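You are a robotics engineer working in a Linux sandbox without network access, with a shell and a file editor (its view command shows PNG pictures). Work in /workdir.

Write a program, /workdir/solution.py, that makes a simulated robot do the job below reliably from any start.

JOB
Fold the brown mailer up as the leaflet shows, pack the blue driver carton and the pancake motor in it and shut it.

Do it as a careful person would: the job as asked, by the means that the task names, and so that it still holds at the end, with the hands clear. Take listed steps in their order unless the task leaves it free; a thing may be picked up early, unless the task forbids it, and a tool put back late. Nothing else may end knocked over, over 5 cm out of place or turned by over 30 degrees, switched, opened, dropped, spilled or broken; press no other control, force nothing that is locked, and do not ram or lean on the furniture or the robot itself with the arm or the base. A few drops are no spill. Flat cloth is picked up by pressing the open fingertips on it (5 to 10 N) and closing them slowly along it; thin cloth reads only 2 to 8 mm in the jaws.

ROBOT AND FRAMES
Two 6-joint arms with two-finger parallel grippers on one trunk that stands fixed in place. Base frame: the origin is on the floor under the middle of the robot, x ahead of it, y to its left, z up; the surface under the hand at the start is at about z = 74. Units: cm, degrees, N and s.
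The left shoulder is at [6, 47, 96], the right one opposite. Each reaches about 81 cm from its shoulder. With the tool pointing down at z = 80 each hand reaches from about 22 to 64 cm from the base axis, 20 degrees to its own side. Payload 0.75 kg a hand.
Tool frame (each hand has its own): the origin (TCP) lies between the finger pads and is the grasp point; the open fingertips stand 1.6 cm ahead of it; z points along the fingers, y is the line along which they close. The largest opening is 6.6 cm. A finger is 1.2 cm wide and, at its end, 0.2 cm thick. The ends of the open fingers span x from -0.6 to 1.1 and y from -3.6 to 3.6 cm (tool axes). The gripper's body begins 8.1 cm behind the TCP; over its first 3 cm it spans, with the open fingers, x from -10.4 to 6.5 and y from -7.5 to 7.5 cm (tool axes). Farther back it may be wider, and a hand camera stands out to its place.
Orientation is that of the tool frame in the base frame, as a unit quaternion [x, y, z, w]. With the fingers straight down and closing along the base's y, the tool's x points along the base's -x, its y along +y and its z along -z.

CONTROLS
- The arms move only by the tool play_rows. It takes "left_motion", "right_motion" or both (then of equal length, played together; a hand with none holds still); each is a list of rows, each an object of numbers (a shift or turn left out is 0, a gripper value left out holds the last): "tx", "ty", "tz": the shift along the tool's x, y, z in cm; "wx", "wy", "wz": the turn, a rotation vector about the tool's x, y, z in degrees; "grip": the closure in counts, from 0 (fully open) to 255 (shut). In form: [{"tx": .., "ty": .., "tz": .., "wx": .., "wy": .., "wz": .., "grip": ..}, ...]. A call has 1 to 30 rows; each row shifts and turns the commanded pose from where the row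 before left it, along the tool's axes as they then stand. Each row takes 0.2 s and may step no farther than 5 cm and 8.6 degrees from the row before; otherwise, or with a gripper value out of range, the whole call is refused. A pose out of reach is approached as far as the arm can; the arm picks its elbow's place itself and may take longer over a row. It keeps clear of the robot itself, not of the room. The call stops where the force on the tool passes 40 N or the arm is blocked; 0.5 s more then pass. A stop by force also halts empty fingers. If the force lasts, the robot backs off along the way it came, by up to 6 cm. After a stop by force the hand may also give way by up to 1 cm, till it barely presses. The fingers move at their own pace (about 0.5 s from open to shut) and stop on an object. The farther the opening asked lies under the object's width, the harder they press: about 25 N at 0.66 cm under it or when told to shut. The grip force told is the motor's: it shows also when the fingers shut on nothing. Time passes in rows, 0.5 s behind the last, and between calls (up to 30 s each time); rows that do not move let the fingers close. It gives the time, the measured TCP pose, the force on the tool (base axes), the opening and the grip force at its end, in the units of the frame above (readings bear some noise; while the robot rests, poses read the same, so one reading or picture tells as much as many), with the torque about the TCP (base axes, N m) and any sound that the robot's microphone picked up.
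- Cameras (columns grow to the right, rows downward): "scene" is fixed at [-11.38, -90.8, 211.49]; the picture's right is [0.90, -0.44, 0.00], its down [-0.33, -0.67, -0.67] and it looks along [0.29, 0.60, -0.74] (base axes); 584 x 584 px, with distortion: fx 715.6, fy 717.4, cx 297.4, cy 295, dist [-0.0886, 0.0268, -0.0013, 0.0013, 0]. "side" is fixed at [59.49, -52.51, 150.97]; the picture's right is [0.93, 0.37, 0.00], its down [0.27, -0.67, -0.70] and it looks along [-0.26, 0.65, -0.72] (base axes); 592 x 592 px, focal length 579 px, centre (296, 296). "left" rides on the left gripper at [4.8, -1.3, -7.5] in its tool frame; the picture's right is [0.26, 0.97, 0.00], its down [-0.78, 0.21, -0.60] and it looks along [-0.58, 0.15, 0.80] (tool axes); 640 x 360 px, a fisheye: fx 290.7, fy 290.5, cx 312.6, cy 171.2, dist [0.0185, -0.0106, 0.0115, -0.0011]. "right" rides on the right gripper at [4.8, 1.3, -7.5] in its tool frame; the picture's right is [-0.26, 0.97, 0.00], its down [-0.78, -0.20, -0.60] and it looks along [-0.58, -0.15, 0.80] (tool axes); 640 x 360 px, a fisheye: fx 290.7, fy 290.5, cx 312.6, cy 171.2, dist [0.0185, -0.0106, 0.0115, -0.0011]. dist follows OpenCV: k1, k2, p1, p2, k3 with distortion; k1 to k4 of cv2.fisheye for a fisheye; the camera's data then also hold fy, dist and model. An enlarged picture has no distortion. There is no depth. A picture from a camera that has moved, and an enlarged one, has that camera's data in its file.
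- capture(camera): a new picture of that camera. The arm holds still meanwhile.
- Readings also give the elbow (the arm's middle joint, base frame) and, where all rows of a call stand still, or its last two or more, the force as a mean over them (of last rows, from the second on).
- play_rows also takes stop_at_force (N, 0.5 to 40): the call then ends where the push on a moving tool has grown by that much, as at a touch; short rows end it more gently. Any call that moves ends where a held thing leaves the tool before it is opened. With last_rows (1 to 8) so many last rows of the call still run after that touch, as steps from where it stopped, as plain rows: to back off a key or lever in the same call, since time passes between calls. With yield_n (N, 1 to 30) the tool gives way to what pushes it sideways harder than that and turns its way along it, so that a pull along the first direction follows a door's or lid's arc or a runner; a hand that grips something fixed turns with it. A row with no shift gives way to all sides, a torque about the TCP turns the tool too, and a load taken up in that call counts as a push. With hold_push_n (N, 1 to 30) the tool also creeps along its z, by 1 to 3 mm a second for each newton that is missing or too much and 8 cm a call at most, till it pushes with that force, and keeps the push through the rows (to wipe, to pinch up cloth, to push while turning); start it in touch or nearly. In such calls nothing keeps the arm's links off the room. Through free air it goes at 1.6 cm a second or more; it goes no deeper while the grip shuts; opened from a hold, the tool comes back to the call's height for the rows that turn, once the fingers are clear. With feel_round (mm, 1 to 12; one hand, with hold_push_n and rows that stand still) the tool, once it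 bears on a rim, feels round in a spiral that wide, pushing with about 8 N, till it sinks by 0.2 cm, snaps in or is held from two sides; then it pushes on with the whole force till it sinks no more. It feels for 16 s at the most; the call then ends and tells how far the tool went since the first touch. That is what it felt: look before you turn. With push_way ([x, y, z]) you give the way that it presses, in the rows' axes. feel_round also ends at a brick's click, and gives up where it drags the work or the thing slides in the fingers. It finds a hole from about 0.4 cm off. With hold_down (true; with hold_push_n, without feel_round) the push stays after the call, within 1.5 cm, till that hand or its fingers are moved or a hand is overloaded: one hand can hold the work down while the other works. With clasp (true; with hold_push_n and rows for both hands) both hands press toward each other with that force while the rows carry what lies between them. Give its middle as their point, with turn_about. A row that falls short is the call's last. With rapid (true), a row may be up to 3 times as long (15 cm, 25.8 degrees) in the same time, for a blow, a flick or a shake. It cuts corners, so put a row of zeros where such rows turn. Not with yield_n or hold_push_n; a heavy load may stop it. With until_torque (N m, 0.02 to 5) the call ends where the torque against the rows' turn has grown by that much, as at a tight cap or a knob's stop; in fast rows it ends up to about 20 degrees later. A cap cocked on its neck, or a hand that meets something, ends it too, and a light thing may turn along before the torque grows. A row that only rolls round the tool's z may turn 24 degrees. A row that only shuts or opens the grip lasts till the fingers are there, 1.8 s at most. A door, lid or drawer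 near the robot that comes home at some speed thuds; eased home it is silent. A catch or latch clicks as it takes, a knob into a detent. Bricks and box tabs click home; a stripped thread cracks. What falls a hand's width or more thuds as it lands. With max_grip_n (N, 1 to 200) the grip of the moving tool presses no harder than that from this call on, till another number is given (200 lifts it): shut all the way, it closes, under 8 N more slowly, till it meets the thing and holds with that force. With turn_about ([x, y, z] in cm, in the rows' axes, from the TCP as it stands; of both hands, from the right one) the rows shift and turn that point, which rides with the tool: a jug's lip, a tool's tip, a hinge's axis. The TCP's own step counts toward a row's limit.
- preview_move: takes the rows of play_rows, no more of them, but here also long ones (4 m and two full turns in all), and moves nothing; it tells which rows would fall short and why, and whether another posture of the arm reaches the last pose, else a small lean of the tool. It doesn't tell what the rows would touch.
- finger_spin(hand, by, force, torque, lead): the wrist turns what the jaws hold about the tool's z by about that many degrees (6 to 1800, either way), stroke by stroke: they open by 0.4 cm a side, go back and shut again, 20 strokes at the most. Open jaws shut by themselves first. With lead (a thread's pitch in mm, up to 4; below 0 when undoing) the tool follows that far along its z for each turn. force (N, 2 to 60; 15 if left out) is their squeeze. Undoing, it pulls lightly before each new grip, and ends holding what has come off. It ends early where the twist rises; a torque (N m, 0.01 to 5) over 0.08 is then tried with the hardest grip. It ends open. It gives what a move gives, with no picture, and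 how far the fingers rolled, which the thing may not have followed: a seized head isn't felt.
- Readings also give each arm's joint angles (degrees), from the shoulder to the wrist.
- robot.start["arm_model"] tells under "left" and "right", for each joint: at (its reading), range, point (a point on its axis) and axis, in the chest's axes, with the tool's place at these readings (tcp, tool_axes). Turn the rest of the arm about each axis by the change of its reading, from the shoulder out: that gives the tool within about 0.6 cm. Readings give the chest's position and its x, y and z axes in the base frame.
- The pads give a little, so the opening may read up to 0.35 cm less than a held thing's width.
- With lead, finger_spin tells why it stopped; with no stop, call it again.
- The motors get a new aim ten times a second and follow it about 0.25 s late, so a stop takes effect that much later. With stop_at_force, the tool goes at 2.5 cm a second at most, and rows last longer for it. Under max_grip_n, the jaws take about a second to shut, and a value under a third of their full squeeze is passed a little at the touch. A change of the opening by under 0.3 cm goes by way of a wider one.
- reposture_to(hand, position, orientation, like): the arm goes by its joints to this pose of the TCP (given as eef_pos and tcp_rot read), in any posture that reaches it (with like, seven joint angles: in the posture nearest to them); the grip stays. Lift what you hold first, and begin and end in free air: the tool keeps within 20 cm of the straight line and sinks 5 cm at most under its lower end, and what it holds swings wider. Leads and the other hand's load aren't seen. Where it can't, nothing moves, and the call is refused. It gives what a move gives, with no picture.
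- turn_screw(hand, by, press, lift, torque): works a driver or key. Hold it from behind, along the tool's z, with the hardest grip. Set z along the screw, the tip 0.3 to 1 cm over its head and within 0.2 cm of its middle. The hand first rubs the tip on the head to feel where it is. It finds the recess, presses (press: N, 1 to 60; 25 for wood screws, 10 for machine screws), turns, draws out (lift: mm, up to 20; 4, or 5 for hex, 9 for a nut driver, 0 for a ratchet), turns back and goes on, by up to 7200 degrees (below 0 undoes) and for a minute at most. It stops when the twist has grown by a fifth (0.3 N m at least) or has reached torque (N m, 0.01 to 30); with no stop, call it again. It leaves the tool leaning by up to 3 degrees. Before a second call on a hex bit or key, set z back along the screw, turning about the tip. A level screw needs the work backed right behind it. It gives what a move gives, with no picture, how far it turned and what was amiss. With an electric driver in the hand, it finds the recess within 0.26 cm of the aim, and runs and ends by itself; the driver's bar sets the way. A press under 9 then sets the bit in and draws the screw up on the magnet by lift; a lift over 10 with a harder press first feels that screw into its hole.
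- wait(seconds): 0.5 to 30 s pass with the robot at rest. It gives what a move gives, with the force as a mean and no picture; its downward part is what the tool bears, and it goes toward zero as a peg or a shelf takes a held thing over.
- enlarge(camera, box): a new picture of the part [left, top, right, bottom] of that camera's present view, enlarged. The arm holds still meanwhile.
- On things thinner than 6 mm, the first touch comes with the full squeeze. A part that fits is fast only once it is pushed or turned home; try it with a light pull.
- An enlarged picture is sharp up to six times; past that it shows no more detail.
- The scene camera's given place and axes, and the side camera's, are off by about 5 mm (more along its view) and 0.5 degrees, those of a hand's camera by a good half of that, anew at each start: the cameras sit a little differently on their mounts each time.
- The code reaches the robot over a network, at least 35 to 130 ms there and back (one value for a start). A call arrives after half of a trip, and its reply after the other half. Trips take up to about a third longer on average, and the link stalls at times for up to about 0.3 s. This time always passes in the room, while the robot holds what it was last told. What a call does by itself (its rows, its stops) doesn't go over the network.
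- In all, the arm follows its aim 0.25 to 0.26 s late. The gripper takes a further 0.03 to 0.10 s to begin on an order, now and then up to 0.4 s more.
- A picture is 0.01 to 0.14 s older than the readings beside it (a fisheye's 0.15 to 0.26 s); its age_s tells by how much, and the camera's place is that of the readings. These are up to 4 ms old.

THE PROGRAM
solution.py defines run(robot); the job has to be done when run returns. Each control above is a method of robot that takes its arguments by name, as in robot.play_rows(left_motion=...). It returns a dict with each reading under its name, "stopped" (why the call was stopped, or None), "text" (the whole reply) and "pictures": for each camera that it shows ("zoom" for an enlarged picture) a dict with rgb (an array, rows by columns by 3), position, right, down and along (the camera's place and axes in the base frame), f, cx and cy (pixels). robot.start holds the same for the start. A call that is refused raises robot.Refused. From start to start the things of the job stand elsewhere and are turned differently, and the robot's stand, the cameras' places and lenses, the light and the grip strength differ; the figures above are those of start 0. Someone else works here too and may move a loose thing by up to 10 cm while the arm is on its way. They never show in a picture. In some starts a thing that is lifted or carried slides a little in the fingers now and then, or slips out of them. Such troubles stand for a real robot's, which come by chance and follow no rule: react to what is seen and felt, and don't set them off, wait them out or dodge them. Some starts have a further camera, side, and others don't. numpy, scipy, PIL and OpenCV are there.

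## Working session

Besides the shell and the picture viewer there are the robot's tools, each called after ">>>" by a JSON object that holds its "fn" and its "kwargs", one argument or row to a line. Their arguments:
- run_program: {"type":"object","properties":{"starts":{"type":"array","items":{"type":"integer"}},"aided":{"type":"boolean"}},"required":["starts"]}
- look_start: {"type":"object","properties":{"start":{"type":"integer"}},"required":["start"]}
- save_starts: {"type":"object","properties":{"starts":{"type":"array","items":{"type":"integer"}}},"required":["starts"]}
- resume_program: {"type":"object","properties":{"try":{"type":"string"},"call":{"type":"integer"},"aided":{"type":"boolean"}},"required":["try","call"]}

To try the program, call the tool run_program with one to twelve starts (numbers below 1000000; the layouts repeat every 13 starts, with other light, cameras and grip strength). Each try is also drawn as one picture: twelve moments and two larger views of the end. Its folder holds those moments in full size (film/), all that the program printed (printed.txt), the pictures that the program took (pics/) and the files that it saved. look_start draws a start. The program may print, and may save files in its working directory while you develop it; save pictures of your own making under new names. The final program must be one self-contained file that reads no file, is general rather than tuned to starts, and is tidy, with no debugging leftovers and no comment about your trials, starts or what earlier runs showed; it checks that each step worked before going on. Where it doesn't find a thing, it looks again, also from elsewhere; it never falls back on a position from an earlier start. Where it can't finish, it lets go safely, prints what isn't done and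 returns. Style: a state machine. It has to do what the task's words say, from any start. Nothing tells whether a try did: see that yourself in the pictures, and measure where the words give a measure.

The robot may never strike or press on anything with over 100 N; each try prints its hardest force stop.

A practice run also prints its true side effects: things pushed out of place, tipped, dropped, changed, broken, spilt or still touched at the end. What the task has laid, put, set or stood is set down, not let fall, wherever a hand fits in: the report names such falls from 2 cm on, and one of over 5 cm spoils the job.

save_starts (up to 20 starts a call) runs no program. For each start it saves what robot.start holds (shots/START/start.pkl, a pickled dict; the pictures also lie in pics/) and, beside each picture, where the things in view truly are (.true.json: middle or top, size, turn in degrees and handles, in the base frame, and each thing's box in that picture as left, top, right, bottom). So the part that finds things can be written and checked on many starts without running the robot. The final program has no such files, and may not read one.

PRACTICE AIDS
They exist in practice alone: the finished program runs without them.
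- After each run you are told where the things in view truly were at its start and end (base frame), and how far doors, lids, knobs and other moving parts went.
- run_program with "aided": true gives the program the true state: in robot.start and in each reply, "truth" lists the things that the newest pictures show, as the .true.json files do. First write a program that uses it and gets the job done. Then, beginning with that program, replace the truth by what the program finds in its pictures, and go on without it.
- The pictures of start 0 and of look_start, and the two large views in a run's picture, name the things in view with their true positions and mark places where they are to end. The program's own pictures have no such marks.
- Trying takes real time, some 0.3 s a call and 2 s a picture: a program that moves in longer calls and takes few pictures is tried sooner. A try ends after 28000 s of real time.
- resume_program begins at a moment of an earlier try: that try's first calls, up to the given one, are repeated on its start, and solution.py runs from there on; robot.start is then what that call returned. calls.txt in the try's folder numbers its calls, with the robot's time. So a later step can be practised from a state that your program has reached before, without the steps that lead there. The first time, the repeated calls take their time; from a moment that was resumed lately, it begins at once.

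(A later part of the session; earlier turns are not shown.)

```bash
cd /workdir; ls; ls src dev; wc -l src/* dev/*; cat src/00_head.py src/10_arm.py
```

```text
dev
pics
runs
shots
solution.py
src
start0
dev:
L.py
L2.py
b.sh
cal_all.pkl
calfix.py
cam.py
dbg.py
e1.py
e10.py
e2.py
e3.py
e4.py
e5.py
e6.py
e7.py
e8.py
e9.py
geo.py
kin.py
lib0.py
lib1.py
m.py
mock.py
model.py
o.sh
proj.py
r.py
t1.py
t2.py
t3.py
t4.py
t5.py

src:
00_head.py
10_arm.py
20_mailer.py
40_job.py
      66 src/00_head.py
     226 src/10_arm.py
      68 src/20_mailer.py
     131 src/40_job.py
      84 dev/L.py
       4 dev/L2.py
       2 dev/b.sh
   59241 dev/cal_all.pkl
       1 dev/calfix.py
      29 dev/cam.py
      54 dev/dbg.py
      15 dev/e1.py
      26 dev/e10.py
      15 dev/e2.py
      21 dev/e3.py
      19 dev/e4.py
      15 dev/e5.py
      15 dev/e6.py
      28 dev/e7.py
      12 dev/e8.py
      23 dev/e9.py
      57 dev/geo.py
      24 dev/kin.py
      60 dev/lib0.py
     115 dev/lib1.py
      10 dev/m.py
      38 dev/mock.py
      58 dev/model.py
       2 dev/o.sh
      14 dev/proj.py
       7 dev/r.py
      45 dev/t1.py
      28 dev/t2.py
      22 dev/t3.py
      25 dev/t4.py
      19 dev/t5.py
   60619 total
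from collections import namedtuple

import cv2
import numpy as np
from scipy.spatial.transform import Rotation

TABLE = 74.0
HANDS = ("left", "right")
SIGN = {"left": 1, "right": -1}
OPEN, SHUT = 0, 255


class Trouble(Exception):
    """A step did not work out."""


# ---------------------------------------------------------------- geometry

def vec(*a):
    return np.array(a, float)


def unit(v):
    v = np.asarray(v, float)
    return v / np.linalg.norm(v)


def turn(v):
    """Rotation matrix of a rotation vector in degrees."""
    return cv2.Rodrigues(np.radians(np.asarray(v, float)))[0]


def turn_of(R):
    return np.degrees(Rotation.from_matrix(R).as_rotvec())


def rx(a):
    return turn((a, 0, 0))


def ry(a):
    return turn((0, a, 0))


def rz(a):
    return turn((0, 0, a))


def cos(a):
    return np.cos(np.radians(a))


def sin(a):
    return np.sin(np.radians(a))


def wrap(a):
    return (a + 180) % 360 - 180


def skew(v):
    return np.array([[0, -v[2], v[1]], [v[2], 0, -v[0]], [-v[1], v[0], 0]])


DOWN = np.diag([-1.0, 1.0, -1.0])
UP = vec(0, 0, 1)


# ---------------------------------------------------------------- the arms

UPPER_ARM, FOREARM, HAND, KINK = 30.594, 30.0, 20.0, 11.31
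FINGER_END = 1.6
SOFTNESS = vec(0.7, 0.2, 0.22, 1.2, 0.5, 3.0)  # degrees for each N m
LIMITS = np.array([[-175, -104, 2, -175, -105, -175], [175, 70, 178, 175, 126, 175]], float)


def shoulder(hand):
    return vec(6, 47 * SIGN[hand], 96)


def links(hand, q):
    """TCP pose, joint axes and points on these axes for joint angles q."""
    m = -SIGN[hand]
    waist = rz(m * q[0])
    fore = waist @ ry(q[1] + q[2])
    rolled = fore @ rz(m * q[3])
    R = rolled @ ry(q[4]) @ rz(m * q[5])
    top = shoulder(hand)
    elbow = top + UPPER_ARM * waist @ vec(sin(q[1] + KINK), 0, cos(q[1] + KINK))
    wrist = elbow + FOREARM * fore[:, 2]
    axes = np.array([m * UP, waist[:, 1], waist[:, 1], m * fore[:, 2], rolled[:, 1], m * R[:, 2]])
    return wrist + HAND * R[:, 2], R, axes, np.array([top, top, elbow, wrist, wrist, wrist])


def forward(hand, q):
    return links(hand, q)[:2]


def inverse(hand, p, R, near=None):
    m = -SIGN[hand]
    w = p - HAND * R[:, 2] - shoulder(hand)
    heading = np.degrees(np.arctan2(w[1], w[0]))
    bend = np.arccos(np.clip((w @ w - UPPER_ARM ** 2 - FOREARM ** 2) / (2 * UPPER_ARM * FOREARM), -1, 1))
    lean = np.arctan2(np.hypot(w[0], w[1]), w[2]) - np.arctan2(FOREARM * np.sin(bend), UPPER_ARM + FOREARM * np.cos(bend))
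    lean, bend = np.degrees(lean) - KINK, np.degrees(bend) + KINK
    M = (rz(heading) @ ry(lean + bend)).T @ R
    a, b, c = np.degrees([np.arctan2(M[1, 2], M[0, 2]), np.arccos(np.clip(M[2, 2], -1, 1)), np.arctan2(M[2, 1], -M[2, 0])])
    if near is None:
        return vec(m * heading, lean, bend, m * a, b, m * c)
    both = [vec(m * heading, lean, bend, m * (a + k), s * b, m * (c + k)) for k, s in ((0, 1), (180, -1))]
    for q in both:
        q[[3, 5]] = near[[3, 5]] + wrap(q[[3, 5]] - near[[3, 5]])
    return min(both, key=lambda q: np.abs(q - near).sum())


def jacobian(hand, q):
    """TCP shift (cm) and turn (degrees) per degree of each joint."""
    p, _, axes, points = links(hand, q)
    return np.vstack([np.radians(np.cross(axes, p - points)).T, axes.T])


def weight(hand, q):
    """Rough torque of gravity on each joint, in N m."""
    _, R, axes, pts = links(hand, q)
    masses = ((0.8, 0.25 * pts[0] + 0.75 * pts[2], 2), (0.9, (pts[2] + pts[3]) / 2, 3), (1.0, pts[3] + 8 * R[:, 2], 5))
    torque = np.zeros(6)
    for kg, at, n in masses:
        torque[:n] -= 0.0981 * kg * np.cross(axes[:n], at - pts[:n])[:, 2]
    return torque


def true_pose(hand, q, cal):
    """Where the tool really is for joint readings q. cal: joint offsets, camera mount, flex, base."""
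    p, R = forward(hand, q + joint_error(hand, q, cal))
    Q = turn(cal[18:21])
    return shoulder(hand) + Q @ (p - shoulder(hand)) + cal[15:18], Q @ R


def joint_error(hand, q, cal):
    return cal[:6] + weight(hand, q) * vec(0, cal[12], cal[13], cal[14], cal[14], 0)


Way = namedtuple("Way", "p R grip push", defaults=(None, np.zeros(3)))


class Arm:
    """One arm: its calibration, and a learnt model of how its soft joints trail their command."""

    def __init__(self, hand, reading):
        self.hand = hand
        self.cal = np.zeros(21)
        self.read(reading)
        self.lag = vec(0.1, 0.17, 0.23, 0.21, 0.27, 0.1, 0.08, 0.055, 0.14, 0.065, 0.45)
        self.cov = np.diag(np.r_[np.zeros(6), np.full(6, 0.06), 0.015, 0.02, 0.02, 0.03, 0.2] ** 2)
        self.way = np.zeros(6)
        self.run = np.zeros(6)
        self.restart(forward(hand, self.q - self.trail(self.q) @ self.lag), 0.5)

    def read(self, reading):
        self.tcp = vec(*reading[self.hand + "_eef_pos"]), Rotation.from_quat(reading[self.hand + "_tcp_rot"]).as_matrix()
        self.q = inverse(self.hand, *self.tcp, vec(*reading[self.hand + "_joint angles"])[[0, 1, 3, 4, 5, 6]])
        self.gap = reading[self.hand + "_finger_gap"]
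        self.force = vec(*reading[self.hand + "_wrist_force"])

    @property
    def pose(self):
        return true_pose(self.hand, self.q, self.cal)

    @property
    def goal(self):
        return Way(*true_pose(self.hand, self.q_goal, self.cal), None, self.push)

    def restart(self, command, doubt):
        """Take up a commanded pose that is known only to within doubt."""
        self.command, self.q_goal, self.push = command, self.q, np.zeros(3)
        self.cov[:6] = 0
        self.cov[:, :6] = 0
        self.cov[:6, :6] = np.eye(6) * doubt ** 2
        self.run[:] = 0

    def joints(self, p, R, near=None):
        """The joint readings at which the tool really has this pose."""
        Q, top = turn(self.cal[18:21]), shoulder(self.hand)
        q = inverse(self.hand, top + Q.T @ (p - self.cal[15:18] - top), Q.T @ R, near)
        return q - joint_error(self.hand, q, self.cal)

    def trail(self, q):
        """Joint lag as a linear function of self.lag: friction, its growth with load, and sag."""
        g = weight(self.hand, q)
        M = np.zeros((6, 11))
        M[:, :6] = -np.diag(self.way)
        M[1, 6], M[2, 7] = -self.way[1] * abs(g[1]), -self.way[2] * abs(g[2])
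        M[1, 8], M[2, 9], M[3, 10], M[4, 10] = g[1:5]
        return M

    def row(self, q, push):
        """The row that brings the joints to q in spite of their lag, pushing with this force at the fingertips."""
        step = q - self.q_goal
        self.way = np.clip(self.way + step / 0.08, -1, 1)
        self.run = np.where(step * self.run < 0, 0, self.run) + step
        self.q_goal, self.push = q, push
        p, R, axes, points = links(self.hand, q)
        wind_up = SOFTNESS * (np.cross(axes, p + FINGER_END * R[:, 2] - points) @ push) / 100
        (p0, R0), (p1, R1) = self.command, forward(self.hand, q - self.trail(q) @ self.lag + wind_up)
        shift, spin = R0.T @ (p1 - p0), turn_of(R0.T @ R1)
        shift, spin = shift / max(1, np.linalg.norm(shift) / 4.95), spin / max(1, np.linalg.norm(spin) / 8.5)
        self.command = p0 + R0 @ shift, R0 @ turn(spin)
        carry = np.eye(17)
        carry[:3, 3:6] = -np.radians(skew(R0 @ shift))
        self.cov = carry @ self.cov @ carry.T
        return dict(zip(("tx", "ty", "tz", "wx", "wy", "wz"), map(float, np.r_[shift, spin])))

    def learn(self):
        """Kalman update of the commanded pose and the lag from a reading taken in free air."""
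        q = inverse(self.hand, *self.command, self.q)
        M, J = self.trail(q), jacobian(self.hand, self.q)
        p, R = forward(self.hand, q + M @ self.lag)
        miss = np.r_[self.tcp[0] - p, turn_of(self.tcp[1] @ R.T)]
        if np.linalg.norm(miss[:3]) > 1:
            self.cov[:6, :6] += np.eye(6)
        H = np.hstack([np.eye(6), J @ M])
        spread = np.where(np.abs(self.run) > 0.3, 0.14, 0.4)
        noise = J @ np.diag(spread ** 2) @ J.T + np.diag(vec(0.02, 0.02, 0.02, 0.08, 0.08, 0.08) ** 2)
        self.cov[:6, :6] += np.eye(6) * 0.02 ** 2
        K = self.cov @ H.T @ np.linalg.inv(H @ self.cov @ H.T + noise)
        x = K @ miss
        self.cov = (np.eye(17) - K @ H) @ self.cov
        self.command = self.command[0] + x[:3], turn(x[3:6]) @ self.command[1]
        self.lag = self.lag + x[6:]

    def leg(self, q, push, end, swing):
        """The joints along the way from q to end, as a function of the share gone, and that way's size."""
        p, R = true_pose(self.hand, q, self.cal)
        shift, spin = end.p - p, turn_of(R.T @ end.R)
        if swing:
            step = self.joints(end.p, end.R) - q
            rates = np.array([jacobian(self.hand, q + s * step) @ step for s in (0, 0.5, 1)])
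            size = np.linalg.norm(rates[:, :3], axis=1).max(), max(np.linalg.norm(rates[:, 3:], axis=1).max(), np.abs(step).max() / 1.5)
            return lambda s, near: (q + s * step, push + s * (end.push - push)), size
        size = max(np.linalg.norm(shift), np.linalg.norm(end.push - push) / 10), np.linalg.norm(spin)
        return lambda s, near: (self.joints(p + s * shift, R @ turn(s * spin), near), push + s * (end.push - push)), size


class Rig:
    """Both arms, moved through waypoints given as true poses."""

    def __init__(self, robot):
        self.robot = robot
        self.arms = {hand: Arm(hand, robot.start) for hand in HANDS}
        self.heard = ""

    def call(self, name, **arguments):
        reply = getattr(self.robot, name)(**arguments)
        if "left_eef_pos" in reply:
            for arm in self.arms.values():
                arm.read(reply)
        self.heard += " ".join(line for line in reply["text"].split("\n") if "click" in line)
        return reply

    def move(self, paths, speed=3.0, free=False, swing=False, rest=0, **options):
        """Play waypoint lists, in step for both hands.

        speed is in cm a row. free: it ends in the air, so the lag can be learnt. swing: go by the joints, not straight.
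        """
        paths = {hand: path if isinstance(path, list) else [path] for hand, path in paths.items()}
        tracks = {hand: [(self.arms[hand].q_goal, self.arms[hand].push, None)] for hand in paths}
        count = max(map(len, paths.values()))
        for i in range(count):
            ends = {hand: path[min(i, len(path) - 1)] for hand, path in paths.items()}
            legs = {hand: self.arms[hand].leg(*tracks[hand][-1][:2], end, swing) for hand, end in ends.items()}
            length = max(max(cm / speed, degrees / min(7, 2 + 3 * speed)) for _, (cm, degrees) in legs.values())
            shares = list(np.linspace(0, 1, max(1, int(np.ceil(length))) + 1)[1:])
            if free and i == count - 1 and speed > 1 and length > 0.5:
                shares[-1:] = [1 - k / len(shares) for k in (0.35, 0.12, 0)]
            for hand, (along, _) in legs.items():
                for s in shares:
                    tracks[hand].append(along(s, tracks[hand][-1][0]) + (ends[hand].grip,))
        tracks = {hand: track[1:] + track[-1:] * rest for hand, track in tracks.items()}
        for first in range(0, len(next(iter(tracks.values()))), 30):
            motion = {hand + "_motion": [dict(self.arms[hand].row(q, push), **({} if grip is None else {"grip": int(grip)}))
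                                         for q, push, grip in track[first:first + 30]] for hand, track in tracks.items()}
            reply = self.call("play_rows", **motion, **options)
            if reply["stopped"]:
                for arm in self.arms.values():
                    arm.restart(arm.tcp, 1.0)
                return reply["stopped"]
        for hand in paths:
            if "hold_push_n" in options:
                self.arms[hand].cov[:3, :3] += np.eye(3)
            if free:
                self.arms[hand].learn()
        return None
```

```bash
cd /workdir; cat src/20_mailer.py src/40_job.py
```

```text
# ---------------------------------------------------------------- the mailer
# Its own axes: u runs from the front wall to the lid, v to the left, z up from the table.

CARD = 0.3
Panel = namedtuple("Panel", "parent pivot axis outline")


def cut_blank():
    panels = {}

    def add(name, parent, pivot, axis, outline):
        panels[name] = Panel(parent, vec(*pivot, 0), vec(*axis, 0), np.array(outline, float))

    def both_halves(half):
        return half + [(u, -v) for u, v in half[::-1] if v]

    add("floor", None, (0, 0), (0, 0), both_halves([(-5.9, 9.83), (5.9, 9.83)]))
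    add("front", "floor", (-5.9, 0), (0, 1), both_halves([(-5.9, 9.48), (-12.19, 9.48), (-12.19, 1.05), (-11.45, 0.74), (-11.14, 0)]))
    add("back", "floor", (5.9, 0), (0, -1), both_halves([(5.9, 9.48), (12.23, 9.48)]))
    add("lid", "back", (12.23, 0), (0, -1), both_halves([(12.23, 8.72), (23.65, 8.72)]))
    add("tuck", "lid", (23.65, 0), (0, -1), both_halves([(23.65, 8.27), (27.4, 8.27), (28.4, 8.0), (29.1, 7.3), (29.38, 6.3)]))
    ear = [(6.23, 9.48), (12.03, 9.48), (11.82, 12.55), (10.4, 15.08), (6.65, 15.08), (6.23, 14.62)]
    inner = [(5.68, 16.82), (5.35, 23.0), (4.28, 23.0), (4.1, 23.33), (2.2, 23.33), (2.03, 23.0)]
    wing = [(12.48, 8.72), (23.07, 8.72), (21.15, 14.15), (17.35, 14.15), (15.4, 12.9), (13.8, 11.5), (12.8, 10.05)]
    for side, m in SIGN.items():
        for name, parent, v, outline in (
                ("front ear", "front", 9.48, [(-u, v) for u, v in ear]),
                ("back ear", "back", 9.48, ear),
                ("outer", "floor", 9.83, [(-6.05, 9.83), (6.05, 9.83), (6.05, 16.14), (-6.05, 16.14)]),
                ("top", side + " outer", 16.14, [(-5.68, 16.14), (5.68, 16.14), (5.68, 16.82), (-5.68, 16.82)]),
                ("inner", side + " top", 16.82, inner + [(-u, v) for u, v in inner[::-1]]),
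                ("wing", "lid", 8.72, wing)):
            add(side + " " + name, parent, (0, m * v), (m, 0), [(u, m * w) for u, w in outline])
    return panels


PANELS = cut_blank()
HINGES = list(PANELS)[1:]


class Mailer:
    """The mailer's place on the table and the angles of its creases (0 is flat)."""

    def __init__(self, x, y, yaw, angles=None):
        self.place = vec(x, y, yaw)
        self.angles = {**dict.fromkeys(HINGES, 0.0), **(angles or {})}

    def copy(self, **angles):
        return Mailer(*self.place, {**self.angles, **angles})

    @property
    def axes(self):
        return rz(self.place[2])

    def point(self, u, v, z):
        return vec(*self.place[:2], TABLE) + self.axes @ vec(u, v, z)

    def frames(self):
        """For each panel the turn and shift that take it from the flat blank to where it is."""
        frames = {"floor": (self.axes, self.point(0, 0, CARD / 2))}
        for name in HINGES:
            panel = PANELS[name]
            R, t = frames[panel.parent]
            Q = turn(panel.axis * self.angles[name])
            frames[name] = R @ Q, t + R @ (panel.pivot - Q @ panel.pivot)
        return frames


# ---------------------------------------------------------------- the job
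# Poses are written for the left hand in the mailer's axes and mirrored for the right one.

WIDE = 6.6
TIP = vec(0.4, 0, FINGER_END)
WORK_PLACE = vec(34.3, 8, 24)


def tilt(out=0, back=0, spin=0):
    """Fingers down, the hand spun about them and then leaning to its own side and toward the robot."""
    return turn((-out, -back, 0)) @ rz(spin) @ DOWN


def pad(gap):
    """The end of one finger's pad; the sign of gap picks the finger."""
    return TIP + vec(0, gap / 2, 0)


def closure(gap):
    return 255 * (1 - gap / WIDE)


def other(hand):
    return HANDS[hand == "left"]


class Job(Eyes):
    def way(self, hand, point, attitude, tip=TIP, grip=None, push=(0, 0, 0), off=0):
        """The pose that puts the tool's point tip there, or off cm short of it."""
        M = np.diag([1, SIGN[hand], 1])
        R = self.box.axes @ M @ attitude @ M
        return Way(self.box.point(*M @ point) - R @ M @ tip - off * R[:, 2], R, grip, self.box.axes @ M @ push)

    def where(self, hand, tip=TIP):
        """Where the tool's point tip is, in the terms of way."""
        M = np.diag([1, SIGN[hand], 1])
        p, R = self.arms[hand].pose
        return M @ self.box.axes.T @ (p + R @ M @ tip - self.box.point(0, 0, 0))

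    def go(self, hand, path, speed=3.0, **options):
        return self.move({hand: path}, speed, **options)

    def park(self, hand, grip=None):
        return self.way(hand, (-2, 27, 14), tilt(), grip=grip)

    def press(self, hand, point, attitude, force, tip=TIP):
        """Set the tip down from just above the point and bear on it. Gives the height at which it stands."""
        self.go(hand, self.way(hand, point + 0.7 * UP, attitude, tip), 2, free=True)
        self.go(hand, [self.way(hand, point, attitude, tip), self.way(hand, point, attitude, tip, push=-force * UP)], 0.4, rest=1)
        self.show(f'pressed {self.where(hand, tip)}', (hand,))
        return self.where(hand, tip)[2]

    def lift(self, hands, by=3.0):
        goals = {hand: self.arms[hand].goal for hand in hands}
        self.move({hand: [Way(goal.p + 0.3 * UP, goal.R), Way(goal.p + by * UP, goal.R)] for hand, goal in goals.items()}, 1.5, free=True)

    def drag(self, place):
        spot, attitude = vec(0, 13, CARD), tilt(10)
        def both(up=0, grip=None):
            return {hand: self.way(hand, spot + up * UP, attitude, grip=grip) for hand in HANDS}
        self.move(both(5, SHUT), 4, free=True, swing=True)
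        self.move(both(0.7), 2, free=True)
        self.move(both(), 0.4, rest=4, hold_push_n=6)
        start, steps = self.box.place, []
        for share in (0.25, 0.5, 0.75, 1):
            self.box.place = start + share * (place - start)
            steps.append(both())
        self.move({hand: [step[hand] for step in steps] for hand in HANDS}, 0.3, rest=2, hold_push_n=6)
        self.lift(HANDS, 6)
        self.look('dragged')

    def hold(self, hand, spot, attitude, force=15, brace=0):
        """Pin the card to the table with shut fingertips, braced by brace newtons along u."""
        self.go(hand, self.way(hand, vec(*spot, 9), attitude, grip=SHUT), 4, free=True, swing=True)
        self.press(hand, vec(*spot, CARD), attitude, force)
        if brace:
            self.go(hand, self.way(hand, (*spot, CARD), attitude, push=(brace, 0, -force)))

    def hook_front(self, hand, v):
        """Shut one finger against the flat front wall's edge and raise it till the crease keeps a bend."""
        crease, attitude, finger = PANELS["front"], tilt(0, 9, -90), pad(-WIDE)
        start, push = vec(-12.7, v, 0), vec(5.5, 0, 0)
        self.go(hand, self.way(hand, start + 3 * UP, attitude, finger, OPEN), 4, free=True, swing=True)
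        start[2] = self.press(hand, start, attitude, 2, finger)
        for up in (0.03, 0.07, 0.12, 0.18):
            self.go(hand, self.way(hand, start + up * UP, attitude, finger, SHUT, 0.5 * push), rest=4, max_grip_n=push[0])
            at = self.where(hand, pad(-self.arms[hand].gap))
            self.show(f'hooked {self.arms[hand].gap} {at}', HANDS)
            if MOCK or at[0] > -12.4:
                break
        self.go(hand, self.way(hand, start - 0.1 * UP, attitude, finger, push=push - 4 * UP), rest=1)
        gap, path = self.arms[hand].gap, []
        for a in np.linspace(0, 25, 6)[1:]:
            Q = turn(crease.axis * a)
            path.append(self.way(hand, crease.pivot + Q @ (start - crease.pivot), Q @ attitude, finger, push=Q @ (1.2 * push + min(4, a / 3) * UP)))
        self.go(hand, path, 0.3, rest=8)
        self.peek(f'raised {gap} {self.arms[hand].gap} {self.where(hand, pad(-self.arms[hand].gap))}', (-10, -v, 1), 9, hs=HANDS)
        goal = self.arms[hand].goal
        self.go(hand, [Way(goal.p, goal.R, OPEN), self.way(hand, start + (-0.5, 0, 3), attitude, finger)], 1, free=True, max_grip_n=200)
        return start[2]

    def front_wall(self):
        hand, finger, v = "right", pad(-WIDE), 7.3

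        def arc(angle, r, along=0, inward=0):
            attitude = tilt(np.interp(angle, (70, 150), (6, 28)), np.interp(angle, (0, 40, 100, 150), (17, 22, 10, 2)), -90)
            normal, radial = vec(sin(angle), 0, cos(angle)), vec(-cos(angle), 0, sin(angle))
            return self.way(hand, vec(-5.9, v, 0) + r * radial, attitude, finger, push=along * normal - inward * radial)

        self.hold("left", (1, -3.5), tilt(40, -14), brace=-3)
        for attempt in range(4):
            if self.box.angles["front"] > 4:
                break
            self.hook_front(hand, v)
            self.look('hooked', (-10, -v, 1), 9)
        P = (-7, -7, 2)
        edge = vec(-12.8, v, 0)
        low = self.press(hand, edge, tilt(6, 17, -90), 2, finger)
        low = np.degrees((low + 0.12) / 6)
        self.go(hand, [arc(low, 6.9), arc(low, 6, 0, 1), arc(low, 5.9, 0, 4), arc(10, 5.8, 3, 4), arc(22, 5.7, 4, 3.5), arc(40, 5.4, 4, 1.5)], 0.5)
        self.peek('40', P, 10, hs=HANDS)
        self.go(hand, [arc(a, 5.2, 4) for a in np.linspace(55, 137, 8)], 1)
        self.peek('137', P, 10, hs=HANDS)
        self.call("wait", seconds=5)
        self.peek(f'dwelt {self.where(hand, finger)}', P, 10, hs=HANDS)
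        self.go(hand, [arc(a, 5.2) for a in (125, 110, 95, 80, 68)] + [arc(72, 11)], 1.5, free=True)
        self.box.angles["front"] = 83
        self.lift(["left"], 8)
        self.look('front done')
```

```bash
cd /workdir; cat dev/dbg.py dev/r.py dev/b.sh dev/o.sh dev/geo.py dev/mock.py dev/calfix.py
```

```text
import pickle, time, builtins
np.set_printoptions(precision=2,suppress=True,linewidth=200)
_out=open('out.txt','w')
def print(*a):
    _out.write(' '.join(map(str,a))+'\n'); _out.flush()
LONG={'front wall':'front','back wall':'back','lid':'lid','tuck flap':'tuck'}
for s_ in HANDS:
    for a_,b_ in (('front ear','front ear'),('back ear','back ear'),('outer wall','outer'),('wall top','top'),('inner wall','inner'),('lid wing','wing')): LONG[s_+' '+a_]=s_+' '+b_
SHORT={n:(n[0].upper()+''.join(w[0] for w in n.split()[1:]) if n not in('lid','tuck') else n) for n in HINGES}
class DRig(Rig):
    def __init__(s,robot):
        Rig.__init__(s,robot); s.T={}; s.n=0; s.A={}
        s.cams={c:{k:v for k,v in p.items() if k!='rgb'} for c,p in robot.start.get('pictures',{}).items()}
        s.note(robot.start)
    def note(s,r):
        s.fresh={t['name'].replace('brown mailer ',''):t for t in r.get('truth',[])}; s.T.update(s.fresh); s.t=r.get('time_s',getattr(s,'t',0))
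        s.A.update({LONG[n]:t['now'] for n,t in s.fresh.items() if 'now' in t})
    def call(s,name,**k):
        r=Rig.call(s,name,**k); s.n+=1; s.note(r)
        if r['stopped']: print('STOP',s.n,r['stopped'][:110])
        for l in r['text'].split('\n'):
            if 'sound' in l or 'click' in l or 'thud' in l or 'short' in l or 'heard' in l: print('   NOTE',s.n,l[:200])
        return r
    def angles(s):
        m=s.T.get('brown mailer')
        if not m: return ''
        return f"box {m['centre']} {m['yaw']+90} t{m['tilt']} "+' '.join(f"{SHORT[LONG[n]]}={t['now']:.0f}" for n,t in sorted(s.fresh.items()) if 'now' in t and abs(t['now'])>=1.5)
    def show(s,tag,hs=HANDS,ang=False):
        print(f'[{s.n} {s.t:.0f}s] {tag}',*[f'| {h[0]} e={s.arms[h].pose[0]-s.arms[h].goal[0]} F={s.arms[h].force.round().astype(int)}' for h in hs],'| '+s.angles() if ang else '')
    def zoom(s,P,half,cam='scene'):
        c=s.cams[cam]; u,v=project(c,P); k=half*c['f']/np.linalg.norm(P-c['position'])
        return s.call('enlarge',camera=cam,box=[int(max(0,u-k)),int(max(0,v-k)),int(min(583,u+k)),int(min(583,v+k))])
    def true_box(s):
        m=s.T['brown mailer']; return Mailer(*m['centre'][:2],m['yaw']+90,s.A)
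MOCK=False
class Eyes(DRig):
    START=7
    def __init__(s,robot):
        DRig.__init__(s,robot); robot.job=s; s.moving=set(); s.box=Mailer(*WORK_PLACE)
        if not MOCK:
            for h in HANDS: s.arms[h].cal=np.array(CALFIX[(s.START,h)])
            if 'brown mailer' in s.T: s.box=s.true_box()
    def look(s,tag='',P=(0,0,3),half=22,cam='scene',hs=(),keep=False):
        if MOCK: return
        if cam in HANDS or cam not in s.cams:
            r=s.call('capture',camera=cam)
            if cam not in HANDS: s.cams[cam]={k:v for k,v in r['pictures'][cam].items() if k!='rgb'}
        else: s.zoom(s.box.point(*P),half,cam)
        s.show(tag,hs,True)
        if not keep and 'brown mailer' in s.T:
            b=s.true_box(); s.box=Mailer(*b.place,{**s.box.angles,**s.A})
    def peek(s,*a,**k): s.look(*a,keep=True,**k)

def run(robot):
    j=Job(robot); j.look('start')
    j.moving={'front','right front ear'}
    for i in range(2):
        if np.abs(j.box.place-WORK_PLACE).max()>.8 or MOCK: j.drag(WORK_PLACE+(WORK_PLACE-j.box.place)*.12)
    j.front_wall()
#!/bin/bash
cd /workdir; cat src/00_head.py src/10_arm.py src/20_mailer.py dev/proj.py dev/calfix.py dev/dbg.py src/40_job.py "$@" > solution.py
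#!/bin/bash
cd /workdir; d=$(ls -d runs/* | tail -1); cat $d/out.txt; tail -5 $d/printed.txt; python3 dev/m.py - "${1:--}" ${2:-400}; date +%T
"""Dry run of solution.py on an ideal robot: joint limits, singularity, table, stand, hand-to-hand and panel clearance."""
import sys,os,builtins
os.chdir('/tmp')
exec(open('/workdir/solution.py').read())
from scipy.spatial import cKDTree
def boxpts(x,y,z,st=.7):
    g=[np.linspace(a,b,max(2,int(abs(b-a)/st)+1)) for a,b in (x,y,z)]; P=np.stack(np.meshgrid(*g),-1).reshape(-1,3)
    k=np.zeros(len(P),bool)
    for i,(a,b) in enumerate((x,y,z)): k|=(P[:,i]==a)|(P[:,i]==b)
    return P[k]
def finger(gap,sg):
    P=[]
    for z in np.linspace(1.6,-7.2,19):
        x0=np.interp(-z,[-1.6,5.3,6,7.2],[-.12,-2.9,-2.1,-2.1]);x1=np.interp(-z,[-1.6,4.7,6,7.2],[.9,2.9,2.1,2.1])
        y0=np.interp(-z,[-1.6,6,7.2],[0,.7,.7]);y1=np.interp(-z,[-1.6,3.5,5.5,7.2],[.15,2.4,2.7,2.7])
        P+=[(x,sg*(gap/2+y),z) for x in np.linspace(x0,x1,5) for y in (y0,y1)]
    return np.array(P)
def parts(h,q,gap):
    p,R,ax,pt=links(h,q); m=-SIGN[h]
    F=np.vstack([finger(gap,1),finger(gap,-1)])
    L=dict(tips=F[F[:,2]>-2.5],fingers=F[F[:,2]<=-2.5],rail=np.vstack([boxpts((-2.1,2.1),(-7.5,7.5),(-10,-7.2)),boxpts((-3.7,3.1),(-4,4),(-10.7,-9.5))]),
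      eye=boxpts((2,6.5),(m*1.3-1,m*1.3+1),(-9.4,-7.2)),d405=np.vstack([boxpts((-10.4,-6.3),(-2.6,2.6),(-13.5,-9.2)),boxpts((-6.3,-2),(-1.5,1.5),(-13.4,-11))]),wrist=boxpts((-3,3),(-3,3),(-22,-10.7),1))
    L={k:v@R.T+p for k,v in L.items()}
    d=unit(pt[3]-pt[2]); e=ax[4]; f=np.cross(d,e)
    L['fore']=boxpts((-2.5,2.5),(-3,3),(0,30),1.5)@np.array([f,e,d])+pt[2]
    return L
def panel_dist(P,box):
    out={}
    for n,(R,t) in box.frames().items():
        Q=(P-t)@R; o=PANELS[n].outline; a,b=o,np.roll(o,-1,0); x,y=Q[:,0,None],Q[:,1,None]
        ins=(((a[:,1]>y)!=(b[:,1]>y))&(x<(b[:,0]-a[:,0])*(y-a[:,1])/(b[:,1]-a[:,1]+1e-12)+a[:,0])).sum(1)%2==1
        e=b-a; s=np.clip(((Q[:,None,:2]-a)*e).sum(2)/(e*e).sum(1),0,1); d2=np.linalg.norm(Q[:,None,:2]-a-s[...,None]*e,axis=2).min(1)*~ins
        out[n]=np.hypot(d2,np.maximum(0,np.abs(Q[:,2])-.15)).min()
    return out

MOCK=True
class G(Job):
    def __init__(s,place=WORK_PLACE,**ang):
        s.box=Mailer(*place,{k.replace('_',' '):v for k,v in ang.items()})
def check(h,w,box,gap=0,skip=(),tips=False,others=None,near=None):
    """clearances of a pose: dict name->margin (>=0 fine)"""
    q=inverse(h,w.p,w.R,near); out={}
    out['reach']=57.5-np.linalg.norm(w.p-20*w.R[:,2]-shoulder(h)); out['q5']=(abs(q[4])-18)/10
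    out['lim']=(np.minimum(q-LIMITS[0],LIMITS[1]-q).min()-5)/10
    P=parts(h,q,gap); X=np.vstack([v for k,v in P.items() if k!='tips'])
    out['table']=X[:,2].min()-74.5
    out['stand']=np.maximum(X[:,0]-18.0,X[:,2]-85.5).min()
    X=X[X[:,2]<101]
    for n,d in panel_dist(X,box).items():
        if n not in skip: out[n]=d-.4
    if tips:
        for n,d in panel_dist(P['tips'],box).items():
            if n not in tips and n not in skip: out[n]=min(out[n],d-.2)
    if others is not None: out['hands']=cKDTree(others).query(X)[0].min()-1.5
    return out,q,np.vstack(list(P.values()))
def worst(o,n=3): return ', '.join(f'{k} {v:.1f}' for k,v in sorted(o.items(),key=lambda kv:kv[1])[:n])
import builtins; print=builtins.print
exec(open('/workdir/dev/geo.py').read())
class Mock:
    class Refused(Exception): pass
    def __init__(s):
        s.q={'left':vec(16,9.4,79.6,0,91.9,16),'right':vec(30,20,79.6,0,80,30)}; s.gap={h:6.6 for h in HANDS}; s.t=0; s.job=None; s.start=s.reply(); s.n=0
    def reply(s):
        r=dict(stopped=None,text='',time_s=s.t,pictures={})
        for h in HANDS:
            p,R=forward(h,s.q[h]); r.update({h+'_eef_pos':p,h+'_tcp_rot':Rotation.from_matrix(R).as_quat(),h+'_joint angles':np.insert(s.q[h],2,0),h+'_finger_gap':s.gap[h],h+'_wrist_force':[0,0,0]})
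        return r
    def wait(s,seconds): s.t+=seconds; s.n+=1; return s.reply()
    def play_rows(s,left_motion=None,right_motion=None,**k):
        s.n+=1; M={h:m for h,m in zip(HANDS,(left_motion,right_motion)) if m}; W={}
        def low(key,v,lim):
            if v<lim: W[key]=min(W.get(key,99),v)
        for i in range(len(next(iter(M.values())))):
            for h,m in M.items():
                r=m[i]; p,R=forward(h,s.q[h]); p,R=p+R@vec(r['tx'],r['ty'],r['tz']),R@turn((r['wx'],r['wy'],r['wz']))
                q=inverse(h,p,R,s.q[h]); low(h[0]+' -jointstep',-np.abs(q-s.q[h]).max(),-13); s.q[h]=q
                if 'grip' in r: s.gap[h]=6.6*(1-r['grip']/255)
                low(h[0]+' q5',abs(q[4]),16); low(h[0]+' reach',60.6-np.linalg.norm(p-20*R[:,2]-shoulder(h)),2.5)
                for j in range(6): low(f'{h[0]} limit{j+1}',min(q[j]-LIMITS[0,j],LIMITS[1,j]-q[j]),4)
            if i%2 and i<len(next(iter(M.values())))-1: continue
            P={h:parts(h,s.q[h],s.gap[h]) for h in HANDS}
            for h in M:
                for n,X in P[h].items():
                    if n!='tips': low(f'{h[0]} {n}-table',X[:,2].min()-74,1)
                    low(f'{h[0]} {n}-stand',np.hypot(np.maximum(0,X[:,0]-17.2),np.maximum(0,X[:,2]-84.5)).min(),1.0)
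                    if s.job and s.job.box and n!='tips' and X[:,2].min()<100:
                        for pn,d in panel_dist(X,s.job.box).items():
                            if pn not in s.job.moving: low(f'{h[0]} {n}-{pn}',d,.7)
            A,B=[np.vstack(list(P[h].values())) for h in HANDS]; low('hands',cKDTree(A).query(B,distance_upper_bound=3)[0].min(),2)
        s.t+=.2*(i+1)+.7
        import traceback; fr=[f for f in traceback.extract_stack() if f.name not in('call','move','play_rows','go','<module>','run','transit')][-2:]
        if W or '-v' in sys.argv: builtins.print(s.n,'/'.join(f'{f.name}:{f.lineno}' for f in fr),*[s.q[h].round().astype(int) for h in M],'; '.join(f'{k} {v:.1f}' for k,v in W.items()))
        return s.reply()
Arm.trail=lambda s,q: np.zeros((6,11)); SOFTNESS=0; MOCK=True
r=Mock(); run(r); builtins.print('time',round(r.t),'calls',r.n)
CALFIX={(6, 'left'): [-0.258, -0.896, -0.244, 1.313, -0.475, 2.464, 0.042, 0.162, -0.064, -0.069, 0.184, -0.028, 0.039, -0.046, 0.048, -0.236, 0.149, 0.138, 0.253, 0.815, 0.007], (6, 'right'): [-1.458, -0.498, -0.79, 4.721, -0.98, 0.6, 0.293, -0.015, -0.629, 0.061, -0.204, -0.005, 0.023, 0.095, 0.155, -0.572, -0.372, -0.101, 0.307, 0.491, -0.041], (7, 'left'): [0.718, -0.491, -0.011, -1.62, 1.362, 1.109, -0.201, -0.004, -0.263, -0.201, 0.037, -0.017, 0.021, 0.008, -0.005, 0.631, -0.174, -0.009, 0.119, 0.33, -0.02], (7, 'right'): [0.543, -0.284, 0.596, -2.086, -0.334, 0.301, 0.043, 0.244, -0.415, -0.151, 0.101, 0.009, 0.027, 0.009, -0.128, 0.079, 0.315, 0.005, -0.395, -0.412, 0.015]}
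```

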